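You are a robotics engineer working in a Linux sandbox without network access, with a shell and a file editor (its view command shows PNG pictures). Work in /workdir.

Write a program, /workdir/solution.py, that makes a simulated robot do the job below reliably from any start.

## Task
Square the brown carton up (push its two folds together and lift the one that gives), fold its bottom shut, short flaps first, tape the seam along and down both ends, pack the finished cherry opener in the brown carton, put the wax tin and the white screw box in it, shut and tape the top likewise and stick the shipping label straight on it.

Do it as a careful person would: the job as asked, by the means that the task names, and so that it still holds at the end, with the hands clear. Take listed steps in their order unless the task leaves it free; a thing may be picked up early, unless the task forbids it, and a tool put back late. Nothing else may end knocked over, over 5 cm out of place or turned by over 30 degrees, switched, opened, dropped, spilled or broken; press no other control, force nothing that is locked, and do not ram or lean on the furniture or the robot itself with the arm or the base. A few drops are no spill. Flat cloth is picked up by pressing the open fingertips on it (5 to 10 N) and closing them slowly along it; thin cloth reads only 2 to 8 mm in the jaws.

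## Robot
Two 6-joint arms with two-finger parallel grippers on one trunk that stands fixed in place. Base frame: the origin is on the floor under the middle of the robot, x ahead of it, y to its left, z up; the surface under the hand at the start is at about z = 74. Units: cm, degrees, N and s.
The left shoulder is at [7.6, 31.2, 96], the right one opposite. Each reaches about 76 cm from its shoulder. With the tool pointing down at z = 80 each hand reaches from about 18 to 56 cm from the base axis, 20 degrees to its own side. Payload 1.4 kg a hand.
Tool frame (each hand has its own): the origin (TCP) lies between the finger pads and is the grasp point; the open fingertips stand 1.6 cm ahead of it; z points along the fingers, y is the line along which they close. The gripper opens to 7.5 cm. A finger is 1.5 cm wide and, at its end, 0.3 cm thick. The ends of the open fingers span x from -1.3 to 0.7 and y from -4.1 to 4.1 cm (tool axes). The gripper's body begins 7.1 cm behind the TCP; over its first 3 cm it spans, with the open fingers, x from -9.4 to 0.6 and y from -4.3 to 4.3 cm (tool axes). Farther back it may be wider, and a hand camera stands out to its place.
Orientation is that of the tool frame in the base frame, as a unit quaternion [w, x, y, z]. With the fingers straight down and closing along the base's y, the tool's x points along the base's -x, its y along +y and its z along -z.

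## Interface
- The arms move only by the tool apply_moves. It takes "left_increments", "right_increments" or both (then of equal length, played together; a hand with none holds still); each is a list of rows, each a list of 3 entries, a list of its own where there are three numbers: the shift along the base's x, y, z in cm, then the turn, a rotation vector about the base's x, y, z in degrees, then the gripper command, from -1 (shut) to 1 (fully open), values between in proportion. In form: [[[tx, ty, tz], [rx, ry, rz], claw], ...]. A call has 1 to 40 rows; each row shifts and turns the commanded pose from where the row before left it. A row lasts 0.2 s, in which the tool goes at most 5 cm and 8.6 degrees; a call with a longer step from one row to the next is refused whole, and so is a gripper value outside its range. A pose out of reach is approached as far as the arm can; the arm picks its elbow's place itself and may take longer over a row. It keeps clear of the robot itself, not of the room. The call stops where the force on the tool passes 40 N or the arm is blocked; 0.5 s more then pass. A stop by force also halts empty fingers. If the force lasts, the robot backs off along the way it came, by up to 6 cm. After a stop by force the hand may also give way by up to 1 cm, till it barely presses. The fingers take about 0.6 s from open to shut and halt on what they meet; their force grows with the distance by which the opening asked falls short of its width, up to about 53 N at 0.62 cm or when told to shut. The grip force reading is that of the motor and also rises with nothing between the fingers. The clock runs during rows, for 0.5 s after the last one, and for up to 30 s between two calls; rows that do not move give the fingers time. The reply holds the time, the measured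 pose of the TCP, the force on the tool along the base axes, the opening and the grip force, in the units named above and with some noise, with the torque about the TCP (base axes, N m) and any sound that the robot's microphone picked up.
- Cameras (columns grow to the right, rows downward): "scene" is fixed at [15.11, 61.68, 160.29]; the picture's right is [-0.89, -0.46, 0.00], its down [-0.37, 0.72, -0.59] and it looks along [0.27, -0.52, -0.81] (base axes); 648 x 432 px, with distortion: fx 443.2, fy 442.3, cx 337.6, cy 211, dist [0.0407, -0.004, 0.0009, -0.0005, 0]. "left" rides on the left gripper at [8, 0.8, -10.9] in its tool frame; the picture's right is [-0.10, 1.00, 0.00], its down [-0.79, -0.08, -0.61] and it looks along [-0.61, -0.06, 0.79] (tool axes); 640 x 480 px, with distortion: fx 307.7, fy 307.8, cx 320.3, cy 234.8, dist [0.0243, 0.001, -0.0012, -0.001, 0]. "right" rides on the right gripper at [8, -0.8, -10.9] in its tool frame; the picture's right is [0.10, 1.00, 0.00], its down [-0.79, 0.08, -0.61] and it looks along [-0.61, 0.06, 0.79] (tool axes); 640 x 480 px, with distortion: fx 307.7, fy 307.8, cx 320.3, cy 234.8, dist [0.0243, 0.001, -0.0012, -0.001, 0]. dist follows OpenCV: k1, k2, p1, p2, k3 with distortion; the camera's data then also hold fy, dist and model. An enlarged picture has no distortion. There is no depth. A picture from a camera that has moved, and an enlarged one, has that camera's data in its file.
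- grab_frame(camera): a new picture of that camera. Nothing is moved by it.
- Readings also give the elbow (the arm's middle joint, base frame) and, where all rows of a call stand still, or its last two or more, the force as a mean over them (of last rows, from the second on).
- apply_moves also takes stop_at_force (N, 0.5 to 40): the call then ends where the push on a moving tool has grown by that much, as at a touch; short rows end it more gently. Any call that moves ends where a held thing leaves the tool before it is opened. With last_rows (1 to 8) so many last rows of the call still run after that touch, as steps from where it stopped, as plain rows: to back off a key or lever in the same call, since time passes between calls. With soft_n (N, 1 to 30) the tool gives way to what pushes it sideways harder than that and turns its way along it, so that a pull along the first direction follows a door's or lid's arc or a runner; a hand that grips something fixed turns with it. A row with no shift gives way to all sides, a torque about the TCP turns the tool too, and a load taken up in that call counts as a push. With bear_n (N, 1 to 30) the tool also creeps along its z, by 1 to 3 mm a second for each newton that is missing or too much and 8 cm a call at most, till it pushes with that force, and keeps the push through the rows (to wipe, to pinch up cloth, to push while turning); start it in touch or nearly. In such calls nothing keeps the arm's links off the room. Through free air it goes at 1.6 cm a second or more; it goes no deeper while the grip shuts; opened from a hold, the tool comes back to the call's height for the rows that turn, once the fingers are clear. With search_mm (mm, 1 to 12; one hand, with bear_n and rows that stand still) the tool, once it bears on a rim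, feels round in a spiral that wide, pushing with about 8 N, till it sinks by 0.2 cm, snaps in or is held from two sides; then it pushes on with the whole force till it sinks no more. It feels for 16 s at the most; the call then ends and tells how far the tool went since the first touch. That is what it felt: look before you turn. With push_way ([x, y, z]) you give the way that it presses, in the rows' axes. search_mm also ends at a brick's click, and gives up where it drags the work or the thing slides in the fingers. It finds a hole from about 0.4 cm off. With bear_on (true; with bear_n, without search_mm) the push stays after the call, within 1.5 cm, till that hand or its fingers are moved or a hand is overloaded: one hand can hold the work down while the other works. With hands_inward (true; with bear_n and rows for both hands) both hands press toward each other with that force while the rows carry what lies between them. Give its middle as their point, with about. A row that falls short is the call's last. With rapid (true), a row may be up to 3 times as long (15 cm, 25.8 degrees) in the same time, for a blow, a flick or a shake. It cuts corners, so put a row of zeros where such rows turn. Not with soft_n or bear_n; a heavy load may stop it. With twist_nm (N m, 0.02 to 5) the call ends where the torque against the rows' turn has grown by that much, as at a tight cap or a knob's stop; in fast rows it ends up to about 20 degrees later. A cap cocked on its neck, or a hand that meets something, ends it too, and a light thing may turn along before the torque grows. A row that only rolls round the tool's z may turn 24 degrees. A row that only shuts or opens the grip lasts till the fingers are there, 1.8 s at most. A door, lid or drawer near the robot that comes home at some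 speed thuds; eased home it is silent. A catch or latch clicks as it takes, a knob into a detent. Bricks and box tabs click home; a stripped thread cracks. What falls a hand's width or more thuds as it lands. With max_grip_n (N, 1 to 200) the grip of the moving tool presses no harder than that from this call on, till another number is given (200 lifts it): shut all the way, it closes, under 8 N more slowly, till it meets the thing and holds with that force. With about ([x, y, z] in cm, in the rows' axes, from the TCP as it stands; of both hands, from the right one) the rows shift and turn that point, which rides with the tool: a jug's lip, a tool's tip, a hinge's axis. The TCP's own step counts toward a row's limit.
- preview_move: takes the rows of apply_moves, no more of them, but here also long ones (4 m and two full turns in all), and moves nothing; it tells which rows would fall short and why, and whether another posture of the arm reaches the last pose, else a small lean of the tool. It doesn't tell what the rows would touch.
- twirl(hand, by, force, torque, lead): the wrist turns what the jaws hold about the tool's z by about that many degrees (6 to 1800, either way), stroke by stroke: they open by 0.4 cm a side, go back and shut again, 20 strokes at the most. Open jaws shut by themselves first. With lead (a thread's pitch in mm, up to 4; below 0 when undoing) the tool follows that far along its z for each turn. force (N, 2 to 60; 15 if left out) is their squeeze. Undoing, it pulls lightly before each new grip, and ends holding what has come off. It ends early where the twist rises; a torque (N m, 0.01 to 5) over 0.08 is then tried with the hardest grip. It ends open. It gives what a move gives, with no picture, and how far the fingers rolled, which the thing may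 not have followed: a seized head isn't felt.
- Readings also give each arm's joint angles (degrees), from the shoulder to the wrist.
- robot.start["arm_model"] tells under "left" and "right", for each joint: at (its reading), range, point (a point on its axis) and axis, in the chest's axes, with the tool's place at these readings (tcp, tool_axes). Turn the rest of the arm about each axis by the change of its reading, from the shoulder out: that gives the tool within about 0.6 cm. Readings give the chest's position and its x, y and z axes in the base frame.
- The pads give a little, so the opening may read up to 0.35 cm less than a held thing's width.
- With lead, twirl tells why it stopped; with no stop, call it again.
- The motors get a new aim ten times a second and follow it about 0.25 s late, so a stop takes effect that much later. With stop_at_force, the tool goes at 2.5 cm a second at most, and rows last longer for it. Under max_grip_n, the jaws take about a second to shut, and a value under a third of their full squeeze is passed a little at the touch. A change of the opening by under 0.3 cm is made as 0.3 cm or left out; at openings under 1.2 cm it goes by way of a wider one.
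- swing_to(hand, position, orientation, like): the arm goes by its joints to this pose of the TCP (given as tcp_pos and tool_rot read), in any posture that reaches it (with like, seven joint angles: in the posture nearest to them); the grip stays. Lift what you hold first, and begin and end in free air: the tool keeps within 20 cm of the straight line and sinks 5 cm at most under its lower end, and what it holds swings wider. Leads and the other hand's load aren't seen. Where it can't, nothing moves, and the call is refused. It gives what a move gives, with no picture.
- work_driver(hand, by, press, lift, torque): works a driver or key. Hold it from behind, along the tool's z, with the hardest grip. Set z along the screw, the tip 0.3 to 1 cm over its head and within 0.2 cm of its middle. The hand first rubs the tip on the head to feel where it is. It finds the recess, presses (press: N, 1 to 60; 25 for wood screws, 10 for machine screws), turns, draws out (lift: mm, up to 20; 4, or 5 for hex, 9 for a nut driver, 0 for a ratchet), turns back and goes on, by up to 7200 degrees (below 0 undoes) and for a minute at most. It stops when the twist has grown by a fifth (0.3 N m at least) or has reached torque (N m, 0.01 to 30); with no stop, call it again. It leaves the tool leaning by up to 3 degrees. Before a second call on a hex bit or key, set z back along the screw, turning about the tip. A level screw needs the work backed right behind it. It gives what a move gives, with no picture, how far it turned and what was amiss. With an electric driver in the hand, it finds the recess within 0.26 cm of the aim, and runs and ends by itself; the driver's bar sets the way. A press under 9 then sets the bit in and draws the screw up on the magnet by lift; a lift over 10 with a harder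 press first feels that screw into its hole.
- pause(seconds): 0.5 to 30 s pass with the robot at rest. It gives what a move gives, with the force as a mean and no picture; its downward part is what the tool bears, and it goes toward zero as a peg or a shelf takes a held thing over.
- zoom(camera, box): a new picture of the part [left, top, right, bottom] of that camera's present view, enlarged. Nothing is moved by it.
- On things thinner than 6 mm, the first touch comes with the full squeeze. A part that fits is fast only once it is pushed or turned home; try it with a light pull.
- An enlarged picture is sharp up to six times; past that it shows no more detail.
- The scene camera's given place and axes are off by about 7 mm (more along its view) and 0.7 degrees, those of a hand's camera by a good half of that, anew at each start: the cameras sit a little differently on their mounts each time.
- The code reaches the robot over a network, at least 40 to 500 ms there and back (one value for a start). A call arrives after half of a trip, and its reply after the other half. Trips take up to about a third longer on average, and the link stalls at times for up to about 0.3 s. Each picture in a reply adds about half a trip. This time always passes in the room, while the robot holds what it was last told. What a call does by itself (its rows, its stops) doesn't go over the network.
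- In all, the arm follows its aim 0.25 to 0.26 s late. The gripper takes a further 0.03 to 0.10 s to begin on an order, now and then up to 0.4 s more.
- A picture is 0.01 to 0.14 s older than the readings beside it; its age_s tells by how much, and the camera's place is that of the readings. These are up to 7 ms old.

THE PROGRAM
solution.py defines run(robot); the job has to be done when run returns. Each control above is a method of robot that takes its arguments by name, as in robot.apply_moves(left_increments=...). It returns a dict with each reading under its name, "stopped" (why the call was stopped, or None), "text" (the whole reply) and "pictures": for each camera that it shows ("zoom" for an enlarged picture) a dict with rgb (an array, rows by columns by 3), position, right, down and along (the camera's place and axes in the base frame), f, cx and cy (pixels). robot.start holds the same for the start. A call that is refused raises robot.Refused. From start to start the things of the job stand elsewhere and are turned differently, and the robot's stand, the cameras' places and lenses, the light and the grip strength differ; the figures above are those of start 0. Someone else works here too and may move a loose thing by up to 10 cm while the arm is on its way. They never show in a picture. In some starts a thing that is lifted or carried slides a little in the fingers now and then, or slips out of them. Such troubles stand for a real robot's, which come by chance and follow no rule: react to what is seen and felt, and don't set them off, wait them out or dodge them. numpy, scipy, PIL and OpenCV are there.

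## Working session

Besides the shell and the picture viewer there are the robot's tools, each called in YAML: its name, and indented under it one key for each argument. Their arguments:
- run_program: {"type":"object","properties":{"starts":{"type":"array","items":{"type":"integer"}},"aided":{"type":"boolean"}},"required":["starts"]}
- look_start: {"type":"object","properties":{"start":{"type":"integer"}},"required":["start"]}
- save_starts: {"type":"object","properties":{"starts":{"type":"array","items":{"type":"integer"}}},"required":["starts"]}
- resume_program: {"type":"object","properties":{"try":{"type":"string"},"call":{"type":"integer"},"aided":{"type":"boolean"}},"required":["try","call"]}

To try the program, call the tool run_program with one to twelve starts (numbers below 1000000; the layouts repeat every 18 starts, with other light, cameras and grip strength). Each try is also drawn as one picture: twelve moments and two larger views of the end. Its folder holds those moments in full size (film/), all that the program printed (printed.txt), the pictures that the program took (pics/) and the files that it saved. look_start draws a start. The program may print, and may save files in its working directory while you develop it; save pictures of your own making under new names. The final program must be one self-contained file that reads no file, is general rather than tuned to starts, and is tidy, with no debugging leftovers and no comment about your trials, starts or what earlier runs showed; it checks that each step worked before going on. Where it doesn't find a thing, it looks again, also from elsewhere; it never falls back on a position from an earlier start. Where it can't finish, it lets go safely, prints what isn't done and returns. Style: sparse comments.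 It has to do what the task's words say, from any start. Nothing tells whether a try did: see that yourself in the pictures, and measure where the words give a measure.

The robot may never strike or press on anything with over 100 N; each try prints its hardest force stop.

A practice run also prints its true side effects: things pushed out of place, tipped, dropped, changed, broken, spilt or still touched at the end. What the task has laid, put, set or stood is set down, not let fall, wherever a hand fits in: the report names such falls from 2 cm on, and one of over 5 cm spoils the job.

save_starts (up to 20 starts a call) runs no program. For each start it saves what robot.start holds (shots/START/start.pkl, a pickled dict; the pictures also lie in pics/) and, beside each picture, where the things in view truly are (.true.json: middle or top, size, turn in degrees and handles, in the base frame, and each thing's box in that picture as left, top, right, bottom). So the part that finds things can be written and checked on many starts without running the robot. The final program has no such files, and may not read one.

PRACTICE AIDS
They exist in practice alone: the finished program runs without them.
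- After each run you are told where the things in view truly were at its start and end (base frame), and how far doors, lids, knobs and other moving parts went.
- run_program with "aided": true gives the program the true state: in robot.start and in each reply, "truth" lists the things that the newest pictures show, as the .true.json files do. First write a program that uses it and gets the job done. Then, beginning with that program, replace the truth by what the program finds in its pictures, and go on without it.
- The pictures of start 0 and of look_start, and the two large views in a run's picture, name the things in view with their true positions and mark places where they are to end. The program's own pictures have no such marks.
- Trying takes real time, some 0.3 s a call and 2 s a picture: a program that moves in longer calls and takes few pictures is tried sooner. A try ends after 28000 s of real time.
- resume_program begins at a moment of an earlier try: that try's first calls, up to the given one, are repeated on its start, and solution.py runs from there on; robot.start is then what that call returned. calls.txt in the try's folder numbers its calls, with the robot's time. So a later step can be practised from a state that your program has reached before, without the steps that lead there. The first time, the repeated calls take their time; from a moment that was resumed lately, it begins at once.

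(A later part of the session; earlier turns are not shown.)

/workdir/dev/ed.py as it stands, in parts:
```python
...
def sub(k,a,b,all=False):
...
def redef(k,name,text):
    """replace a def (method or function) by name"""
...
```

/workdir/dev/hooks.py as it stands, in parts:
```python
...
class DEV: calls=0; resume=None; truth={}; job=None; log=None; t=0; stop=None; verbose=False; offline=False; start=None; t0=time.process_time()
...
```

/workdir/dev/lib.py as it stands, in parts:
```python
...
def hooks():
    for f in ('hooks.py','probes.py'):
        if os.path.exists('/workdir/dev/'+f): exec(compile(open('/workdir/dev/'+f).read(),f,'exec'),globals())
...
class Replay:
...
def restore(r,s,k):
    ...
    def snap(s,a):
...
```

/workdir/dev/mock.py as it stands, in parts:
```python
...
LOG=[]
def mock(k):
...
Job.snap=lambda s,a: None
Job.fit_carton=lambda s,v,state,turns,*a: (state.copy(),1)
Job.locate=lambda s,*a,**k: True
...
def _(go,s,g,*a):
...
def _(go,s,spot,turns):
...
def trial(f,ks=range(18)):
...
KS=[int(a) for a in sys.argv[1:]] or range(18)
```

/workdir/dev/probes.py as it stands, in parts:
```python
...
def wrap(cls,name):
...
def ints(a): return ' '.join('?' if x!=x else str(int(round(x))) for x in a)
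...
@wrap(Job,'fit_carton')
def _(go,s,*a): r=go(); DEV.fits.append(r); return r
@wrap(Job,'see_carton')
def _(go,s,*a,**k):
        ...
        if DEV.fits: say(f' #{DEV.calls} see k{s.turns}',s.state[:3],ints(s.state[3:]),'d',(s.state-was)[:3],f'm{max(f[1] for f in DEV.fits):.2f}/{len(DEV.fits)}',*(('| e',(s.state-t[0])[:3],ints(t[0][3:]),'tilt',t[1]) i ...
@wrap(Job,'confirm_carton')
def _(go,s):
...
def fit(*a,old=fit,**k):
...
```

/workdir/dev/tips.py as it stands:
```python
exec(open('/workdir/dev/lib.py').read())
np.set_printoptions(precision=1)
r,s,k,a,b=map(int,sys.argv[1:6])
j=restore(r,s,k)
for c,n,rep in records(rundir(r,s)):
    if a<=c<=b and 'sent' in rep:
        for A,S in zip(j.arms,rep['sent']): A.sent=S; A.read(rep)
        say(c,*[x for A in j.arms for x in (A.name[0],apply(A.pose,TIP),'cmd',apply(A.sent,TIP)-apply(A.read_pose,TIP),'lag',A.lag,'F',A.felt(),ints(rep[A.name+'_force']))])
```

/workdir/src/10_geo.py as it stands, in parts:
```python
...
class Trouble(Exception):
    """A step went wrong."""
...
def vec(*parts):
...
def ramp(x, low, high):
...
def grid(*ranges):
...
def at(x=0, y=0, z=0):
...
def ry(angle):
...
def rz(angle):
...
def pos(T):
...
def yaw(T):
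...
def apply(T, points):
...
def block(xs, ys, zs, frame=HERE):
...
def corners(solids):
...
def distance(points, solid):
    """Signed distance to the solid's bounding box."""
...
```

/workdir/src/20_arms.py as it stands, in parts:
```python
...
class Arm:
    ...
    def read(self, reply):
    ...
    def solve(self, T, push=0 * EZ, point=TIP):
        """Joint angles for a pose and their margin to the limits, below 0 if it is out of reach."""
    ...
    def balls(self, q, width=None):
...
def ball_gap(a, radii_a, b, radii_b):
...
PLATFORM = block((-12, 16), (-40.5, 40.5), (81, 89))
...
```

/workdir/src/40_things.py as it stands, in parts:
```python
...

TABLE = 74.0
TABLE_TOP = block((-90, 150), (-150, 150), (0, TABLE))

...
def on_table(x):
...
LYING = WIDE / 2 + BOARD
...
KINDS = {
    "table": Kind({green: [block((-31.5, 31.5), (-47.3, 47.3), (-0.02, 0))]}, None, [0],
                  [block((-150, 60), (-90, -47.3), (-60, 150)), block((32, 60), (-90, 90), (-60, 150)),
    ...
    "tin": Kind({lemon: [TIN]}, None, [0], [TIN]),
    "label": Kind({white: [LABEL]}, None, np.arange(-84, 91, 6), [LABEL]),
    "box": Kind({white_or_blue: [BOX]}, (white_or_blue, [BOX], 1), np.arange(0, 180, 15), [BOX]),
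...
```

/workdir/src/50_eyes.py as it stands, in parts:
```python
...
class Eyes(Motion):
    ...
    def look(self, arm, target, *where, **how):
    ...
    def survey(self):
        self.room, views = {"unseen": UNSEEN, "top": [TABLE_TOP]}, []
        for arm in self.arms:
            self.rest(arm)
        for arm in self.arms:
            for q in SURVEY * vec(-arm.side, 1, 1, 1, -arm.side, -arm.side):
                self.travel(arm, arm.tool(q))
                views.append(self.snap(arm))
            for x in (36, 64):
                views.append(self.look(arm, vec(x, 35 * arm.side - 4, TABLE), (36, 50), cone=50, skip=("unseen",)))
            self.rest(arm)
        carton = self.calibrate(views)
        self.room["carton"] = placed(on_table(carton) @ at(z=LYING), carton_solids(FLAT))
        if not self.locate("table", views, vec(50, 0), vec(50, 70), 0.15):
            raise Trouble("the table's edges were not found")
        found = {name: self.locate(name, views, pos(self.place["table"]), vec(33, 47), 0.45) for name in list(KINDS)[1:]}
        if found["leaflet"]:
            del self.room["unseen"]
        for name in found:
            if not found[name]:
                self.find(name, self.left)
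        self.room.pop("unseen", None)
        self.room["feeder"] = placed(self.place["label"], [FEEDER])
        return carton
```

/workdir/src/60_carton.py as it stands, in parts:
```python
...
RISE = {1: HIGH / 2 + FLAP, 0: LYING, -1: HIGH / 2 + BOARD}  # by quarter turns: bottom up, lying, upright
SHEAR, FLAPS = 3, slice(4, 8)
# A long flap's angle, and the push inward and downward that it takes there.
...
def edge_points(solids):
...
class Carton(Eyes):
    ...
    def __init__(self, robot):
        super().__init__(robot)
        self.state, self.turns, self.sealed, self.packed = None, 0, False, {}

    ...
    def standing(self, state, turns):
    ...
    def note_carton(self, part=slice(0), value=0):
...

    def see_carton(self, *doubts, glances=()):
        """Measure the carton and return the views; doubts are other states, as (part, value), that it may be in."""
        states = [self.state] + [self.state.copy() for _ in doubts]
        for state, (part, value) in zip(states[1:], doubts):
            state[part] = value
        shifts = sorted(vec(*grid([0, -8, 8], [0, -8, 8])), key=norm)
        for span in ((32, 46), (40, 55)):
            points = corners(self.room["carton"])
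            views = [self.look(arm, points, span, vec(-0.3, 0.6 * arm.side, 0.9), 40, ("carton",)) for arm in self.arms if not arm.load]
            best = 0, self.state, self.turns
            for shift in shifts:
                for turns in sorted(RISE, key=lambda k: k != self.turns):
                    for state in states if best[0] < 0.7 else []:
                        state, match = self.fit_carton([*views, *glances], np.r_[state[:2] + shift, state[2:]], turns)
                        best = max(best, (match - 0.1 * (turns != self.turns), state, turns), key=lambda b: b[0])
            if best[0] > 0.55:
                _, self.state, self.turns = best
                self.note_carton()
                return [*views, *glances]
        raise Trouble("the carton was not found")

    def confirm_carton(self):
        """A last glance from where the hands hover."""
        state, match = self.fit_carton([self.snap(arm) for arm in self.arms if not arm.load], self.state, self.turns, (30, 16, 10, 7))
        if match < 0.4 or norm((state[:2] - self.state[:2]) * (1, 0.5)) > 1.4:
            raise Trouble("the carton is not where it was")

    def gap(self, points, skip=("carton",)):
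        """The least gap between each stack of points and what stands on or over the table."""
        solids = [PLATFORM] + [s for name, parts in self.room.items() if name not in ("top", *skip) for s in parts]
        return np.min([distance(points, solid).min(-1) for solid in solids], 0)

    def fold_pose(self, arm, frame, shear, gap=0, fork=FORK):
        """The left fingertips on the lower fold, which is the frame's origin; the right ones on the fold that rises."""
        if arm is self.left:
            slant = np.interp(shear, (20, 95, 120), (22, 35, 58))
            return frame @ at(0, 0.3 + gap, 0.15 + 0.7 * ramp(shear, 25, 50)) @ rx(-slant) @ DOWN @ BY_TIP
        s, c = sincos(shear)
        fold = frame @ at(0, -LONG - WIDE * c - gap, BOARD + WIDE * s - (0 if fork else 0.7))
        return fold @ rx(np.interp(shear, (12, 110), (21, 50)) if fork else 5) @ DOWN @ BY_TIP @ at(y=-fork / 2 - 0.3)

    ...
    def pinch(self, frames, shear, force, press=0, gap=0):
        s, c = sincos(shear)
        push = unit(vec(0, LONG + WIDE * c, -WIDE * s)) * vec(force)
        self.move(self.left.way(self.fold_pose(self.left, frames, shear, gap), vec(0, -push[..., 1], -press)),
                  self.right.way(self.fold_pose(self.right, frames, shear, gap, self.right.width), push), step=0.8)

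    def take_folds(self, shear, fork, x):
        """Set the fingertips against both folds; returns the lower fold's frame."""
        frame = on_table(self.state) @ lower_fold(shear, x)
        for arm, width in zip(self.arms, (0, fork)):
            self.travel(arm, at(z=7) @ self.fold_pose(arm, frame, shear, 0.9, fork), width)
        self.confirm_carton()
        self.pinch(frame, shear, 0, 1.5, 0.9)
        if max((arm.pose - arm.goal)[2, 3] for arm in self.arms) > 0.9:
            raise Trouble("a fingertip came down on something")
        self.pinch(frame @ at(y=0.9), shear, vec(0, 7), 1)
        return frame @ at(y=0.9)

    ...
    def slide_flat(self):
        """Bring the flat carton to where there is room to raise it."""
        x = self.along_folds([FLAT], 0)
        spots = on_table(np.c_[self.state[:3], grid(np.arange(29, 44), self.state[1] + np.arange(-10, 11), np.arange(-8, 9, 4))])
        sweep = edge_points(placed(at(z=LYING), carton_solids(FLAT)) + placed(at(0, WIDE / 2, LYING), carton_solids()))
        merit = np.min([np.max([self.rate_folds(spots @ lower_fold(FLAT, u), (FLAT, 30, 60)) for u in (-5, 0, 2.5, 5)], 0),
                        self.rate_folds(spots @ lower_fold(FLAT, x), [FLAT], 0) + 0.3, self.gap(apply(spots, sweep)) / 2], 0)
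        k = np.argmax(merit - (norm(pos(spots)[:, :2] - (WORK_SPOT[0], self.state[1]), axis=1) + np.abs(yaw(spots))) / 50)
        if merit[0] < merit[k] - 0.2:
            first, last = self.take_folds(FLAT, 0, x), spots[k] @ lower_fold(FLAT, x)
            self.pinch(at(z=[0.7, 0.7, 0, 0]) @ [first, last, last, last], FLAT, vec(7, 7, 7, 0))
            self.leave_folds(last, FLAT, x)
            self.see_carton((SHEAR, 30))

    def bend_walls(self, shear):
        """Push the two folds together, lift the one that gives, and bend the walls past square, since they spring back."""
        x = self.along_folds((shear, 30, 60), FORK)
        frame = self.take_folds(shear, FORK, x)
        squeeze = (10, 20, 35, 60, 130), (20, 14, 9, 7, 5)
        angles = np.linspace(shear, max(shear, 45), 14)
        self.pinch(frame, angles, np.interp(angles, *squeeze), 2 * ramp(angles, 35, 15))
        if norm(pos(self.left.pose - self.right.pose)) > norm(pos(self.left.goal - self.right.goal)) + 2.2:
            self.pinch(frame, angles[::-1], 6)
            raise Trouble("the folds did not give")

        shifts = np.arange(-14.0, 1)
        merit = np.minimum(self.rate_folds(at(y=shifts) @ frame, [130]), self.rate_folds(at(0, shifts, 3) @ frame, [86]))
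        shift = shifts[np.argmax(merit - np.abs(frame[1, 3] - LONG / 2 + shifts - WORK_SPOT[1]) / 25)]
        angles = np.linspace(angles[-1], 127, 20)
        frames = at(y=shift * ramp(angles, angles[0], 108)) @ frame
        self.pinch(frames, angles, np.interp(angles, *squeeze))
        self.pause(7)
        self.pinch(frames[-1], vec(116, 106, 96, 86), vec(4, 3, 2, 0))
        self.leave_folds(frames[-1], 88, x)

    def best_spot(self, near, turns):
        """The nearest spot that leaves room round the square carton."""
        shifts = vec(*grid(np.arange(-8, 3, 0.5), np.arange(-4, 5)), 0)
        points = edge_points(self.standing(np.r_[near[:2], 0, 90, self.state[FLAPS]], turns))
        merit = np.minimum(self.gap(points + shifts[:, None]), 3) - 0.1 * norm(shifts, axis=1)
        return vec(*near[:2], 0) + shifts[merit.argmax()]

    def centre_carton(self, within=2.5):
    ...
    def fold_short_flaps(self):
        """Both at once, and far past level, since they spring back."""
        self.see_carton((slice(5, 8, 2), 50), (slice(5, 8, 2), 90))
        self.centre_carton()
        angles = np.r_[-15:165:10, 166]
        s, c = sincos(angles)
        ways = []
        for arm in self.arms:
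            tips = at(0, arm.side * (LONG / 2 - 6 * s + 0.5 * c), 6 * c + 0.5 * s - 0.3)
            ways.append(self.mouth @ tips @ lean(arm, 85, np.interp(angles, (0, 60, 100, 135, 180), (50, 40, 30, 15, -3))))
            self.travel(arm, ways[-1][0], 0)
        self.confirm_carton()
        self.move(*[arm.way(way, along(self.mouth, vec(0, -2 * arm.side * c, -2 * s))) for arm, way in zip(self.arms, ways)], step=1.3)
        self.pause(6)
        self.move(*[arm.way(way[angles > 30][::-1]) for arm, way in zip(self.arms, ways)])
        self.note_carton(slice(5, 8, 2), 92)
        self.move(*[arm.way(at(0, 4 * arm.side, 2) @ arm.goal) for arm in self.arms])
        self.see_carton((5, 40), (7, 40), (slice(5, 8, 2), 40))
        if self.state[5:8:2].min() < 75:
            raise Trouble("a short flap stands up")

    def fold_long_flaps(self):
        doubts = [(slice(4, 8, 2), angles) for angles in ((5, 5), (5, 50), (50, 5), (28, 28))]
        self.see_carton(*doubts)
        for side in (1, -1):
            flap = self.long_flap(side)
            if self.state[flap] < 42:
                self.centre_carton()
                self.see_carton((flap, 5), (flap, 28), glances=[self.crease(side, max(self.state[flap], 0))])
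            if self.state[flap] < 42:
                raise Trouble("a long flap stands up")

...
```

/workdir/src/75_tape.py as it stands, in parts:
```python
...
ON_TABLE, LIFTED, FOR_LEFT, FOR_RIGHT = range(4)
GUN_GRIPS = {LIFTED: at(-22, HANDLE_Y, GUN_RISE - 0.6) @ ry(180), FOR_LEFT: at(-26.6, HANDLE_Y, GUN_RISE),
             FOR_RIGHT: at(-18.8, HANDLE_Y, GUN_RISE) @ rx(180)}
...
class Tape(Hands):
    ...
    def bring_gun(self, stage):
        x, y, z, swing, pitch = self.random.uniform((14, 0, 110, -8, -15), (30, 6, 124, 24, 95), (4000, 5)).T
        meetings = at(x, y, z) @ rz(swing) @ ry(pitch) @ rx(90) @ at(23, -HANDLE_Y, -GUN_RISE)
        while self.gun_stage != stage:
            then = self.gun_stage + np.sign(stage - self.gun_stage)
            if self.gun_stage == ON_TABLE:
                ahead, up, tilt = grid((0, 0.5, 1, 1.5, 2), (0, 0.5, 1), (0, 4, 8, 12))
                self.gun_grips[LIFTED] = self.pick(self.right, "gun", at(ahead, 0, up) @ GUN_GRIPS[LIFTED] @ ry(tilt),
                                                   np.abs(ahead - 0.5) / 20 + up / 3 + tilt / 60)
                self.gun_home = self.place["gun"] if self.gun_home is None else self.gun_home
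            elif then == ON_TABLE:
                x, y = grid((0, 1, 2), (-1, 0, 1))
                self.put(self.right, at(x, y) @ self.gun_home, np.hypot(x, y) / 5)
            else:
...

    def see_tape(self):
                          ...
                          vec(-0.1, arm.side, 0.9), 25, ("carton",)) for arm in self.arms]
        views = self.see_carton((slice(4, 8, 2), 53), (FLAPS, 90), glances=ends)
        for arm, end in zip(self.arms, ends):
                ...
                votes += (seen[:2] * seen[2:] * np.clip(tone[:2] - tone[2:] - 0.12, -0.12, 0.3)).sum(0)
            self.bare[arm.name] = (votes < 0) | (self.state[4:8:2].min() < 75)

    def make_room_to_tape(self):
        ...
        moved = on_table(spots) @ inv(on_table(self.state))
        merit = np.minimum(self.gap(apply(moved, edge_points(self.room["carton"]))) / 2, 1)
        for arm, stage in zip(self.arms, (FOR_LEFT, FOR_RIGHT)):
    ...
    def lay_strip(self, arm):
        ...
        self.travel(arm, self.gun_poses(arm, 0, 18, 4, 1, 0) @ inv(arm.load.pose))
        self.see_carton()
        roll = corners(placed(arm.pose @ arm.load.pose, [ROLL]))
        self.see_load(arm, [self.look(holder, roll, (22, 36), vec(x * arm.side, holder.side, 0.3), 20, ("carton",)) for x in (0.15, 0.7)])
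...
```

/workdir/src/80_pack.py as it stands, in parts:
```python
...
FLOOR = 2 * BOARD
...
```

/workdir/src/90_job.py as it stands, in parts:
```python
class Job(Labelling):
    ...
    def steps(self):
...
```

View /workdir/dev/m.png

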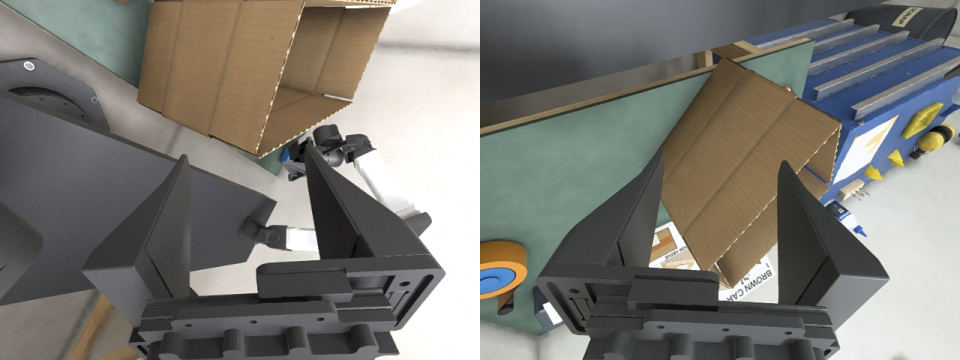

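```bash
cd /workdir && dev/py dev/tips.py 82 1 1 53 64 | cut -c1-250; echo;  dev/py dev/tips.py 82 1 1 124 131 | cut -c1-250; echo; dev/py dev/tips.py 82 0 1 56 63 | cut -c1-250
```

```text
53 l [35.2 24.8 81.5] cmd [-0.1 0.2 -0.3] lag [0.1 0.4 0. -0.1 0.4 0.2] F [-0.1 0. -1.1] -2 -1 1 r [23.8 -15.8 97.5] cmd [-0.2 0.1 0.2] lag [0.2 -0.7 0.1 0.2 0.2 0.3] F [-0.1 0. 0.5] 1 0 -1
54 l [35.2 24.9 81.5] cmd [-0. 0.2 -0.3] lag [0.2 0.4 0.1 -0.3 0.2 0.2] F [0. -0.1 -1. ] -1 -1 0 r [35.8 -24.5 81.5] cmd [-0. -0.1 -0. ] lag [-0.1 0.2 -0.2 0.2 -0.2 -0.1] F [-0.1 -0.3 0.2] -2 1 2
57 l [35.2 25.1 74.1] cmd [-0.1 0.2 -0.2] lag [0. 0.1 0.3 -0.5 0.6 0. ] F [0.1 0. -1.4] 0 0 1 r [35.9 -24.5 74.7] cmd [-0.1 -0.1 -0.2] lag [-0.2 0.3 0.1 -0.3 -0.2 -0. ] F [0. 0.1 -0.9] 0 0 1
58 l [34.9 22.4 75. ] cmd [-0.2 -0.3 -0. ] lag [-0.1 0.2 0.2 0.1 -0.7 -0.1] F [-0.1 -0.9 -0.3] 2 0 -2 r [35.6 -20.1 75.3] cmd [-0. 0.3 0.2] lag [0.1 -0.1 0. -0.1 0.9 0.2] F [0. 0.8 0.3] 0 0 0
59 l [34.5 21.6 76. ] cmd [-0. 0.1 0. ] lag [0.3 -0.2 0.2 -0. -0.1 0.1] F [0.2 0.6 0.8] -1 -1 0 r [35.5 -15.4 85.7] cmd [-0.1 0.1 0.4] lag [0.1 -0.4 -0.2 0.5 0.4 -0.1] F [-0.2 -0.4 1.1] 1 0 0
60 l [34.8 14. 75.6] cmd [-0. 0.1 -0. ] lag [0.2 0.2 -0. 0.1 -0.3 0.2] F [0.1 0.6 0.6] -1 -1 1 r [35.2 -5.7 86.4] cmd [-0.1 0. -0.2] lag [0.2 0.2 0.2 -0.3 -0.3 0.1] F [0. 1.1 -1.1] 0 0 1
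61 l [34.8 14. 75.6] cmd [-0. 0.1 -0. ] lag [0.2 0.2 0. 0. -0.3 0.2] F [0.1 0.5 0.5] -1 -1 0 r [35.2 -5.7 86.4] cmd [-0.1 0. -0.2] lag [0.2 0.1 0.3 -0.4 -0.4 0.1] F [0.2 1.1 -1.1] 0 0 0
62 l [35.2 14.7 74.9] cmd [-0. 0.3 -0.1] lag [-0. -0.3 0. 0.6 1.3 0.2] F [-0.2 1.3 -0.3] 0 0 0 r [35.5 -17.2 89.7] cmd [0. -0.1 0.2] lag [0. -0.3 -0.3 0.4 -0.5 -0. ] F [-0.3 -0.9 0.4] 0 1 -1
63 l [34.9 15.7 77.7] cmd [0.2 0.3 0.1] lag [0.1 -0.5 -0.1 0.2 1.1 0.3] F [0.1 1.7 0.6] 0 0 -1 r [35.5 -18.2 92.6] cmd [0. -0.2 0.2] lag [-0.1 -0.5 -0.3 0.3 -0.6 0.1] F [-0.1 -1.3 0.8] 0 0 0
64 l [22.1 16.6 104.2] cmd [-0. -0. 0.3] lag [0.1 -0.4 -0. 0.2 -0.6 -0.3] F [-0.4 1.1 0.9] 0 1 -1 r [35.5 -18.2 92.6] cmd [0. -0.2 0.2] lag [-0.1 -0.5 -0.2 0.3 -0.6 0.1] F [-0.1 -1.3 0.7] 0 0 0

125 l [35.6 25.1 73.9] cmd [-0.1 0.2 -0.1] lag [0.1 0.2 -0.2 0.4 0.4 0.2] F [-0.3 0.5 0.3] 0 1 -1 r [36.1 -24.5 74.7] cmd [0. -0.1 -0.2] lag [0. 0.4 -0.1 -0.2 -0.3 0.1] F [-0. 0.2 -1.2] -1 1 1
126 l [35.5 24.2 74.2] cmd [-0.4 -1.9 0.7] lag [-1. -0. 0.2 0.5 -4.7 -1. ] F [-0.1 -4.7 0.3] -1 4 1 r [36. -21.6 74.9] cmd [-0.1 1.7 0.6] lag [0.9 0.1 -0.1 -0.2 4.1 0.9] F [-0.1 4.4 -0.1] -1 -5 0
127 l [35.2 25.6 74.1] cmd [-0.3 -3.5 1.8] lag [-1.6 -0.4 -0.1 1.5 -9. -2. ] F [0.3 -8.1 2.9] -1 9 -2 r [36. -19. 84.3] cmd [-0.3 3.5 1.8] lag [2.2 -0.1 -0.4 -0.7 8.2 2.3] F [-0.2 9.2 -0.1] 1 -9 0
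128 l [35.2 14.6 75. ] cmd [0.1 -0.4 0.6] lag [-0.2 -0.3 0. -0.2 -1.6 -0. ] F [0.4 -1.2 0.9] 0 0 -1 r [35.4 -5. 88. ] cmd [0.1 -0.5 -1.7] lag [0.1 1.4 0.5 -0.5 -2.8 -1. ] F [0.6 1.4 -4.1] 0 -1 3
129 l [35.2 14.5 75. ] cmd [0.1 -0.4 0.6] lag [-0.2 -0.3 0.1 -0.2 -1.6 -0. ] F [0.4 -1.2 1. ] -1 0 -1 r [35.4 -5. 87.9] cmd [0.1 -0.5 -1.7] lag [0.1 1.3 0.4 -0.4 -2.8 -1. ] F [0.6 1.2 -4. ] 0 0 3
130 l [35.4 15.1 74.6] cmd [0.2 0. 0.3] lag [-0.1 -0.6 -0. 0.2 0.4 -0.3] F [0. 0.7 0.7] 1 0 0 r [35.5 -16.1 91.4] cmd [0.4 -1. -1.4] lag [-0.3 0.8 0.2 -1.3 -3.7 -1. ] F [0.5 -1.4 -3.5] 0 0 4
131 l [35.3 16. 77.5] cmd [0.3 0.1 0.3] lag [0.1 -0.4 -0.4 0.5 0.3 0.1] F [-0.1 1.3 1.5] 0 0 -1 r [35.7 -17.9 92.8] cmd [0.2 -0.3 0.1] lag [-0.2 -0.3 -0.4 0.2 -1.1 -0.3] F [-0.1 -1.7 0.4] 0 0 -2

57 l [33. 11.7 74.1] cmd [-0.1 0.1 -0.3] lag [-0.2 0.4 0.1 -0.4 0.4 0.1] F [0. -0.5 -2. ] 0 0 0 r [33.2 -38.2 74.7] cmd [-0.2 -0.1 -0.2] lag [-0.2 0.3 0.3 -0.2 -0.2 -0.3] F [-0.2 0.1 -1.3] 1 -1 1
58 l [32.7 11.6 74. ] cmd [1.2 -2.9 1.2] lag [-1.4 -0.2 -1. -3.8 -5.6 -1.8] F [0.3 -7.1 -0.8] -1 8 1 r [32.8 -36.7 74.3] cmd [-1.2 3.5 1.1] lag [1.5 0. 1.2 3.5 6.9 1.6] F [0.4 7.3 -0. ] 0 -8 -1
59 l [32.6 11.9 74.1] cmd [1.3 -3.4 2.2] lag [-1.3 -1.1 -0.7 -4.1 -7.9 -2.4] F [0.6 -7.9 2.8] -1 7 -2 r [32.7 -31. 85.6] cmd [-0.6 2.3 0.6] lag [1.5 0.3 1.1 1.3 4.6 1.4] F [0.1 7.2 -3.4] 0 -8 4
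60 l [33.2 2.4 75. ] cmd [0.1 -0.8 0.6] lag [-0.9 -0.3 -0.2 -1.9 -1.1 -0.1] F [0.3 -4.9 -0.5] 0 4 -1 r [32.8 -18.8 86.3] cmd [-0.1 0.5 0. ] lag [0.8 0. 0.3 -0.7 0.6 0.5] F [0.2 3.8 -2.4] 0 -4 2
61 l [33.1 2.4 75. ] cmd [0.1 -0.8 0.6] lag [-0.9 -0.3 -0.2 -1.8 -1.1 -0.1] F [0.3 -4.9 -0.5] 0 4 -2 r [32.8 -18.8 86.3] cmd [-0.1 0.5 0. ] lag [0.8 0. 0.2 -0.6 0.6 0.5] F [0.1 3.6 -2.3] 1 -3 1
62 l [32.9 2.7 74.5] cmd [0.3 -0.2 0.3] lag [-0.2 -0.2 -0.7 0.6 0. 0. ] F [-0.2 0.5 0.4] 0 0 -1 r [33. -29.7 90.1] cmd [-0. -0.3 -0.2] lag [-0.2 0.4 -0.2 0. -0.5 -0.5] F [-0.3 -0.6 -0.1] 3 1 1
63 l [32.8 3.5 77.5] cmd [0.3 -0.1 0.3] lag [0.2 -0.1 -0.6 0.4 -0.4 0.5] F [-0. 1.2 1.9] 0 0 -1 r [33. -30.8 92.4] cmd [-0. -0.1 0.4] lag [-0.1 -0.8 -0.2 0.3 -0.3 0.2] F [0. -1.5 1.6] -1 0 -1
```

```bash
cd /workdir && cat > dev/t2.py <<'E'
exec(open('/workdir/dev/lib.py').read())
j=restore(82,1,5); a=j.right
print(pos(j.place['gun']),yaw(j.place['gun']),a.offset,pos(a.base))
for ahead in (0,1,2,3):
  for up in (0,1,1.6):
    for tilt in (0,8,16,24):
        P=(j.place['gun']@at(ahead,0,up)@GUN_GRIPS[LIFTED]@ry(tilt))@at(z=[-6,0]); q,m=a.solve(P); c,r=a.balls(q,4.8)
        print(ahead,up,tilt,'m',m.min().round(),'plat',(distance(c,PLATFORM)-r)[:,5:].min().round(1),'cam',(distance(c[:,18],PLATFORM)-3.8).min().round(1),'gun',min((distance(c,s)-np.where(r<1,-99,r)).min() for s in j.room['gun']).round(1),'self',ball_gap(c[:,12:],r[12:],c[:,:5],r[:5]).min().round(1),'tab',min((distance(c,s)-r).min() for s in j.room['table']).round(1))
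E
dev/py dev/t2.py
```

```text
[ 44.5 -40.   74. ] 10.914688051652984 [ 0.2  0.7  0.4  1.3 -1.1 -1. ] [ 0.  -0.1  0. ]
0 0 0 m 30.0 plat -0.3 cam -1.9 gun 0.8 self 5.9 tab 1.8
0 0 8 m 36.0 plat -0.6 cam -2.2 gun 0.1 self 6.9 tab 2.6
0 0 16 m 41.0 plat 0.1 cam -1.5 gun -0.9 self 8.3 tab 3.3
0 0 24 m 34.0 plat 1.8 cam 0.2 gun -1.8 self 8.8 tab 3.5
0 1 0 m 31.0 plat -0.3 cam -1.9 gun 1.1 self 5.8 tab 1.8
0 1 8 m 37.0 plat -0.2 cam -1.8 gun 1.0 self 6.9 tab 2.6
0 1 16 m 39.0 plat 0.8 cam -0.8 gun 0.1 self 8.1 tab 3.3
0 1 24 m 32.0 plat 2.3 cam 0.7 gun -0.8 self 8.6 tab 3.5
0 1.6 0 m 31.0 plat -0.1 cam -1.7 gun 1.5 self 5.8 tab 1.8
0 1.6 8 m 37.0 plat 0.3 cam -1.3 gun 1.4 self 6.9 tab 2.6
0 1.6 16 m 37.0 plat 1.2 cam -0.4 gun 0.7 self 8.0 tab 3.3
0 1.6 24 m 31.0 plat 2.7 cam 1.1 gun -0.2 self 8.5 tab 3.5
1 0 0 m 32.0 plat -0.5 cam -2.1 gun 0.7 self 6.3 tab 2.2
1 0 8 m 39.0 plat -0.6 cam -2.2 gun -0.1 self 7.4 tab 2.9
1 0 16 m 40.0 plat 0.9 cam -0.7 gun -0.9 self 8.7 tab 3.5
1 0 24 m 33.0 plat 2.7 cam 1.1 gun -1.8 self 9.2 tab 3.7
1 1 0 m 33.0 plat -0.5 cam -2.1 gun 1.1 self 6.2 tab 2.2
1 1 8 m 39.0 plat -0.1 cam -1.7 gun 0.9 self 7.4 tab 2.9
1 1 16 m 38.0 plat 1.3 cam -0.3 gun 0.1 self 8.4 tab 3.5
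1 1 24 m 31.0 plat 3.1 cam 1.5 gun -0.8 self 9.1 tab 3.7
1 1.6 0 m 33.0 plat -0.3 cam -1.9 gun 1.5 self 6.2 tab 2.2
1 1.6 8 m 39.0 plat 0.3 cam -1.3 gun 1.3 self 7.4 tab 2.9
1 1.6 16 m 36.0 plat 1.7 cam 0.1 gun 0.7 self 8.3 tab 3.5
1 1.6 24 m 30.0 plat 3.5 cam 1.9 gun -0.2 self 9.0 tab 3.7
2 0 0 m 34.0 plat -0.7 cam -2.3 gun 0.4 self 6.7 tab 2.5
2 0 8 m 41.0 plat -0.0 cam -1.6 gun -0.1 self 8.0 tab 3.2
2 0 16 m 39.0 plat 1.7 cam 0.1 gun -0.9 self 9.1 tab 3.7
2 0 24 m 32.0 plat 3.6 cam 2.0 gun -1.8 self 9.7 tab 3.8
2 1 0 m 35.0 plat -0.7 cam -2.3 gun 0.6 self 6.6 tab 2.5
2 1 8 m 41.0 plat 0.3 cam -1.3 gun 0.1 self 7.9 tab 3.2
2 1 16 m 37.0 plat 2.1 cam 0.5 gun -0.3 self 8.8 tab 3.7
2 1 24 m 30.0 plat 4.0 cam 2.4 gun -0.8 self 9.6 tab 3.8
2 1.6 0 m 35.0 plat -0.5 cam -2.1 gun 1.0 self 6.6 tab 2.5
2 1.6 8 m 41.0 plat 0.7 cam -0.9 gun 0.4 self 8.0 tab 3.2
2 1.6 16 m 36.0 plat 2.4 cam 0.8 gun -0.1 self 8.7 tab 3.7
2 1.6 24 m 29.0 plat 4.3 cam 2.7 gun -0.6 self 9.4 tab 3.8
3 0 0 m 36.0 plat -0.5 cam -2.1 gun -0.6 self 7.2 tab 2.8
3 0 8 m 43.0 plat 0.8 cam -0.8 gun -1.0 self 8.6 tab 3.5
3 0 16 m 38.0 plat 2.6 cam 1.0 gun -1.3 self 9.5 tab 3.9
3 0 24 m 31.0 plat 4.6 cam 3.0 gun -1.8 self 10.1 tab 4.0
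3 1 0 m 37.0 plat -0.5 cam -2.1 gun -0.1 self 7.1 tab 2.8
3 1 8 m 43.0 plat 1.0 cam -0.6 gun -0.7 self 8.5 tab 3.5
3 1 16 m 36.0 plat 2.9 cam 1.3 gun -1.2 self 9.3 tab 3.9
3 1 24 m 29.0 plat 4.9 cam 3.3 gun -1.6 self 9.8 tab 4.0
3 1.6 0 m 37.0 plat -0.3 cam -1.9 gun 0.4 self 7.1 tab 2.8
3 1.6 8 m 42.0 plat 1.3 cam -0.3 gun -0.1 self 8.6 tab 3.5
3 1.6 16 m 35.0 plat 3.2 cam 1.6 gun -0.6 self 9.2 tab 3.9
3 1.6 24 m 28.0 plat 5.1 cam 3.5 gun -1.1 self 9.6 tab 4.0
```

```bash
cd /workdir && cat > /tmp/e.py <<'E'
exec(open('/workdir/dev/ed.py').read())
redef(60,'fit_carton','''
    def fit_carton(self, views, state, turns, loose=False, reaches=(36, 24, 14, 8, 5, 4)):
        spread = np.where(loose, 15, np.r_[3, 3, 8, 1 if self.sealed else 4, np.ones(4)])
        return fit(views, lambda x: {brown: self.standing(x, turns)}, state, spread, reaches)
''')
redef(60,'see_carton','''
    def see_carton(self, *doubts, glances=()):
        """Measure the carton and return the views; doubts are other states, as (part, value), that it may be in."""
        states, loose = np.tile(self.state, (len(doubts) + 1, 1)), np.zeros(8, bool)
        for state, (part, value) in zip(states[1:], doubts):
            state[part], loose[part] = value, True
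        shifts = sorted(vec(*grid([0, -8, 8], [0, -8, 8], [0, -30, 30])), key=norm)
        for span in ((32, 46), (40, 55)):
            points = corners(self.room["carton"])
            views = [self.look(arm, points, span, vec(-0.3, 0.6 * arm.side, 0.9), 40, ("carton",)) for arm in self.arms if not arm.load]
            best = 0, self.state, self.turns
            for k, shift in enumerate(shifts):
                for turns in sorted(RISE, key=lambda turns: turns != self.turns):
                    for j, state in enumerate(states if best[0] < (0.68 if k < 9 else 0.55) else []):
                        state, match = self.fit_carton([*views, *glances], state + np.r_[shift, np.zeros(5)], turns, loose & (state < 80))
                        best = max(best, (match - 0.1 * (turns != self.turns) - 0.02 * (j + k > 0), state, turns), key=lambda b: b[0])
            if best[0] > 0.55:
                _, self.state, self.turns = best
                self.note_carton()
                return [*views, *glances]
        raise Trouble("the carton was not found")
''')
redef(60,'confirm_carton','''
    def confirm_carton(self):
        """A last glance from where the hands hover. A doubt that a full look has laid to rest is not raised again."""
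        views = [self.snap(arm) for arm in self.arms if not arm.load]
        state, match = self.fit_carton(views, self.state, self.turns, reaches=(30, 16, 10, 7))
        doubted, self.doubted = self.doubted, None
        if (match < 0.4 or norm(state[:2] - self.state[:2]) > 2.3) and (doubted is None or norm(doubted - self.state[:2]) > 1):
            self.doubted = self.state[:2].copy()
            raise Trouble("the carton is not where it was")
''')
sub(60,'''self.packed = None, 0, False, {}''','''self.packed, self.doubted = None, 0, False, {}, None''')
sub(60,'''    def fold_pose(self''','''    def footing(self, spots):
        """By how much the standing carton would keep within the table's near edge at each spot."""
        return apply(inv(self.place["table"]), spots)[..., 0] + TABLE_HALF[0] - LYING

    def fold_pose(self''')
sub(60,'''self.gap(apply(spots, sweep)) / 2], 0)''','''self.gap(apply(spots, sweep)) / 2,
                        self.footing(pos(spots))], 0)''')
sub(60,'''        shifts = vec(*grid(np.arange(-8, 3, 0.5), np.arange(-4, 5)), 0)
        points = edge_points(self.standing(np.r_[near[:2], 0, 90, self.state[FLAPS]], turns))
        merit = np.minimum(self.gap(points + shifts[:, None]), 3) - 0.1 * norm(shifts, axis=1)
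        return vec(*near[:2], 0) + shifts[merit.argmax()]
''','''        shifts = vec(*grid(np.arange(-8, 9, 0.5), np.arange(-4, 5)), 0)
        spots, points = vec(*near[:2], 0) + shifts, edge_points(self.standing(np.r_[0, 0, 0, 90, self.state[FLAPS]], turns))
        room = np.minimum(self.gap(points + spots[:, None]), 2 * self.footing(spots))
        return spots[np.argmax(np.minimum(room, 3) - 0.1 * norm(shifts, axis=1))]
''')
sub(75,'''merit = np.minimum(self.gap(apply(moved, edge_points(self.room["carton"]))) / 2, 1)''','''merit = np.minimum(self.gap(apply(moved, edge_points(self.room["carton"]))) / 2, self.footing(spots.T) / 1.5).clip(max=1)''')
sub(40,'''TABLE = 74.0
''','''TABLE, TABLE_HALF = 74.0, vec(31.5, 47.3)
''')
sub(40,'''block((-31.5, 31.5), (-47.3, 47.3), (-0.02, 0))''','''block(*np.outer(TABLE_HALF, (-1, 1)), (-0.02, 0))''')
sub(50,'''vec(33, 47), 0.45''','''TABLE_HALF + 1, 0.45''')
sub(75,'''grid((0, 0.5, 1, 1.5, 2), (0, 0.5, 1), (0, 4, 8, 12))''','''grid((0, 0.5, 1, 1.5, 2), (0, 0.5, 1, 1.4), np.arange(0, 25, 3))''')
sub(60,'''self.right.width), push), step=0.8)''','''self.right.width),
                                 push - vec(0, 0, press * ramp(shear, 10, 4))), step=0.8)''')
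sub(60,'''self.pinch(frame, shear, 0, 1.5, 0.9)''','''self.pinch(frame, shear, 0, 3, 0.9)''')
sub(60,'''shear, vec(0, 7), 1)''','''shear, vec(0, 7), 3)''')
sub(60,'''        if norm(pos(self.left.pose - self.right.pose)) > norm(pos(self.left.goal - self.right.goal)) + 2.2:''','''        if not -4.5 < norm(pos(self.left.pose - self.right.pose)) - norm(pos(self.left.goal - self.right.goal)) < 2.2:''')
sub(60,'''        self.see_carton((slice(5, 8, 2), 50), (slice(5, 8, 2), 90))
''','''        self.see_carton()
''')
sub(60,'''        self.see_carton((5, 40), (7, 40), (slice(5, 8, 2), 40))
        if self.state[5:8:2].min() < 75:
            raise Trouble("a short flap stands up")
''','''        self.see_carton(*[(SHORT_FLAPS, angles) for angles in ((5, 92), (92, 5), (5, 5))])
        if self.state[SHORT_FLAPS].min() < 35:
            raise Trouble("a short flap stands up")
        self.note_carton(SHORT_FLAPS, 92)
''')
sub(60,'slice(5, 8, 2), 92','SHORT_FLAPS, 92')
sub(60,'SHEAR, FLAPS = 3, slice(4, 8)','SHEAR, FLAPS, LONG_FLAPS, SHORT_FLAPS = 3, slice(4, 8), slice(4, 8, 2), slice(5, 8, 2)')
sub(60,'[(slice(4, 8, 2), angles)','[(LONG_FLAPS, angles)')
sub(75,'(slice(4, 8, 2), 53)','(LONG_FLAPS, 53)'); sub(75,'self.state[4:8:2]','self.state[LONG_FLAPS]')
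sub('probes.py',"def _(go,s,*a): r=go(); DEV.fits","def _(go,s,*a,**k): r=go(); DEV.fits")
sub('mock.py','lambda s,v,state,turns,*a:','lambda s,v,state,turns,*a,**k:')
E
python3 /tmp/e.py; cat dev/t.py; cat dev/both; cat dev/c4.py | head -30
```

```text
exec(open('/workdir/dev/mock.py').read())
@wrap(Job,'pack')
def _(go,s,n):
    LOG.append(n[:3].upper()); go(); LOG.append(f'@{s.packed[n][1,3]:.0f}'+' '*len(LOG))
@wrap(Job,'pick')
def _(go,s,a,n,*r):
    g=go(); LOG.append(f'{a.name[0]} t{np.degrees(np.arccos(-g[2,2])):.0f} y{yaw(g):.0f} ({ints(pos(a.goal)[:2])})'+' '*len(LOG)); return g
@wrap(Job,'way_in')
def _(go,s,a,n,g):
    r,w=go()
    if sys._getframe(2).f_code.co_name=='pack': LOG.append(f'in{r:.1f} {ints(rotvec(w[0]@inv(w[-1]))[:2])}'+(why(s,a,w,room=1,skip=('arms',),touch=('top',)) if r<.35 else ''))
    return r,w
def f(j):
    for a in j.arms: a.base=at(-1)
    j.sealed=True; j.turns=-1; j.state[3]=90; j.note_carton(); j.note_carton(slice(3),j.best_spot(WORK_SPOT,-1))
    for a in j.arms: a.idle=True
    for n in('opener','tin','box'): j.pack(n)
WARN=.35;trial(f,KS)
#!/bin/bash
cd /workdir; dev/py $1 0 1 2 3 4 5 6 7 8 > /tmp/o1 2>&1 & dev/py $1 9 10 11 12 13 14 15 16 17 > /tmp/o2 2>&1; wait; cat /tmp/o1 /tmp/o2
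from c3 import *
def feats(d):
    n=d['n']; q=d['q']; pts,ax,p,R=chain(n,q); T=grav(n,q); k=np.radians(1); F={}
    tw=lambda a,c: np.r_[a,np.cross(a,p-c)*k]
    R1=rz(q[0]);R2=R1@ry(q[1]);R3=R2@ry(q[2]-90);R4=R3@ry(q[3]);R5=R4@rz(q[4])
    J=[tw(ax[j],pts[j]) for j in range(6)]
    F['off']=J
    F['bt']=[np.r_[0,0,0,e] for e in np.eye(3)]
    F['br']=[tw(e,pts[0]) for e in np.eye(3)[:2]]
    F['tt']=[np.r_[0,0,0,e] for e in R.T]
    F['tr']=[np.r_[e,0,0,0] for e in R.T]
    F['flex']=[J[j]*T[j]/s for j,s in ((1,5),(2,2),(3,1),(4,.5))]
    F['gain']=[J[j]*(q[j]-90*(j==2))/60 for j in range(6)]
    F['cos']=[J[j]*(np.cos(np.radians(q[j]-90*(j==2)))-1)*2 for j in range(6)]
    F['dir']=[J[j]*np.tanh((q[j]-d['q0'][j])/2) for j in range(6)]
    F['sgn']=[J[j]*np.tanh(T[j]/.08) for j in (3,4)]
    F['twist']=[tw(R2[:,2],pts[2]),tw(R2[:,0],pts[2]),tw(R3[:,0],pts[3]),tw(R3[:,2],pts[3]),tw(R4[:,0],pts[4]),tw(R1[:,0],pts[1]),tw(R5[:,1],pts[4])]
    F['len']=[np.r_[0,0,0,e] for e in (R1[:,0],R1[:,1],R2[:,2],R3[:,0],R4[:,0])]
    F['wrot']=[np.r_[e,0,0,0] for e in np.eye(3)]
    return F
W=vec(1,1,1,2,2,2)
def solve(E,keys):
    A=np.vstack([np.array(sum((feats(d)[k] for k in keys),[])).T*W[:,None] for d in E]); y=np.concatenate([d['x']*W for d in E])
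    c=np.linalg.solve(A.T@A+.03*np.eye(A.shape[1]),A.T@y); r=(y-A@c).reshape(-1,6)/W
    return c,np.sqrt((r[:,:3]**2).mean()),np.sqrt((r[:,3:]**2).mean())
if __name__=='__main__':
  keys=[]
  for it in range(5):
    sc={k:np.mean([solve(s[3],keys+[k])[1:] for s in S],0) for k in feats(S[0][3][0]) if k not in keys}
    k=min(sc,key=lambda k:sc[k]@[1,2]); keys.append(k); print(' '.join(f'{a}{b}' for a,b in sc.items()),'=>',k)
```

```bash
cd /workdir && sed -i 's/np.arange(-84, 91, 6)/np.arange(-60, 61, 6)/' src/40_things.py && cat > dev/t.py <<'E'
exec(open('/workdir/dev/mock.py').read())
def inside_(s,n):
    if not getattr(s,'dropped',None)==n: return False
    P=inv(on_table(s.state))@s.place[n]; s.packed[n]=at(z=FLOOR)@rz(90*np.sign(yaw(s.place[n]))) if n=='opener' else at(*pos(P)[:2],FLOOR+1.9); s.note_carton(); return True
Job.see_inside=inside_
@wrap(Job,'lower_in')
def _(go,s,a,n): go(); s.dropped=n
@wrap(Job,'see_tape')
def _(go,s):
    go()
    for a in s.arms: s.bare[a.name][:]=s.state[4]<75
def f(j):
    for a in j.arms: a.base=at(-.7); a.idle=True
    for k,(n,step) in enumerate(j.steps()):
        if k: step(); LOG.append(f'[{k}:{ints(j.state[:2])}]' if k in(1,2,4,5,6,7,12) else '')
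WARN=.2;trial(f,KS)
E
time dev/both dev/t.py
```

```text
0 [1:37 -12] [2:35 -1]  [4:35 -1] [5:35 0] [6:40 -6] [7:37 -2] carry-0.2(table@10)(joint@1 q3) carry>l-0.3(table@10) [12:42 2] | 1206s cpu36
1 [1:31 -1] carry0.2(self@1)(gun@0) [2:35 0]  [4:35 0] pick:r0.2(gun@1) [5:35 0] [6:35 0] [7:35 0] prop_poses:r0.0(leaflet@0) [12:36 6] | 1156s cpu41
2 [1:35 -6] [2:36 0]  [4:36 0] [5:36 0] [6:40 -6] [7:37 0] [12:42 2] | 1182s cpu35
3 [1:34 -10] carry0.1(joint@3 q3)(joint@7 q4) [2:34 -2]  [4:37 -2] [5:37 0] carry0.1(joint@0 q4)(self@10) [6:40 -6] [7:37 -2] carry-1.3(table@10)(joint@1 q3) !! there is no room to take hold of the carton carry<<lambda><_<<lambda><make_room_to_tape<tape_seam | 848s cpu31
4 [1:42 -9] [2:40 -6]  [4:37 -2] [5:37 0] [6:37 -6] [7:37 -2] carry-0.5(table@10)(gun@0) !! there is no room to take hold of the carton carry<<lambda><_<<lambda><make_room_to_tape<tape_seam | 877s cpu31
5 [1:37 -1] [2:37 -1]  [4:37 -1] [5:41 4] [6:37 3] [7:37 0] put:l0.2(top@2) [12:42 2] | 1189s cpu34
6 [1:35 -1] [2:37 -3]  [4:37 0] [5:37 0] [6:37 -6] [7:37 0] [12:42 2] | 1133s cpu34
7 [1:32 -5] [2:37 -3]  [4:37 0] [5:37 0] [6:37 -3] [7:37 0] pick:r0.2(leaflet@1) [12:42 2] | 1183s cpu33
8 [1:32 -3] carry0.1(joint@7 q4)(self@0) [2:34 0]  [4:34 0] pick:r0.2(gun@1) [5:34 0] carry-0.0(joint@0 q4)(joint@3 q4) [6:34 0] [7:34 0] [12:38 6] | 1168s cpu36
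9 [1:35 0] [2:35 0]  [4:35 0] [5:41 4] [6:37 0] [7:37 0] [12:42 2] | 1124s cpu34
10 [1:36 -16] [2:37 -4]  [4:37 -4] [5:34 -2] [6:40 -4] [7:37 -4] carry-0.5(table@10)(joint@1 q3) !! there is no room to take hold of the carton carry<<lambda><_<<lambda><make_room_to_tape<tape_seam | 826s cpu32
11 [1:37 -7] [2:37 0]  [4:37 0] [5:37 0] [6:40 -6] [7:37 0] [12:42 2] | 1139s cpu32
12 [1:42 0] [2:40 3]  [4:37 0] [5:37 0] carry0.1(opener@10)(gun@10) [6:40 0] [7:37 0] [12:42 2] | 1158s cpu34
13 [1:36 -14] [2:40 -6]  [4:37 -2] [5:37 0] [6:40 -6] [7:37 -2] carry-0.5(table@10)(joint@1 q3) !! there is no room to take hold of the carton carry<<lambda><_<<lambda><make_room_to_tape<tape_seam | 877s cpu33
14 [1:35 -7] [2:37 -6]  [4:37 0] [5:37 0] [6:40 -6] [7:37 0] [12:42 2] | 1145s cpu36
15 [1:37 0] [2:37 0]  [4:37 0] [5:41 4] [6:37 3] [7:37 0] put:l0.2(top@2) [12:42 2] | 1189s cpu36
16 [1:35 -1] [2:35 -1]  [4:35 -1] [5:35 -1] [6:37 -6] [7:37 0] [12:42 2] | 1101s cpu29
17 [1:43 -3] [2:37 -6]  [4:37 0] [5:37 0] [6:40 -6] [7:37 0] [12:42 2] | 1171s cpu36
real	5m12.430s
user	9m55.380s
sys	0m12.672s
```

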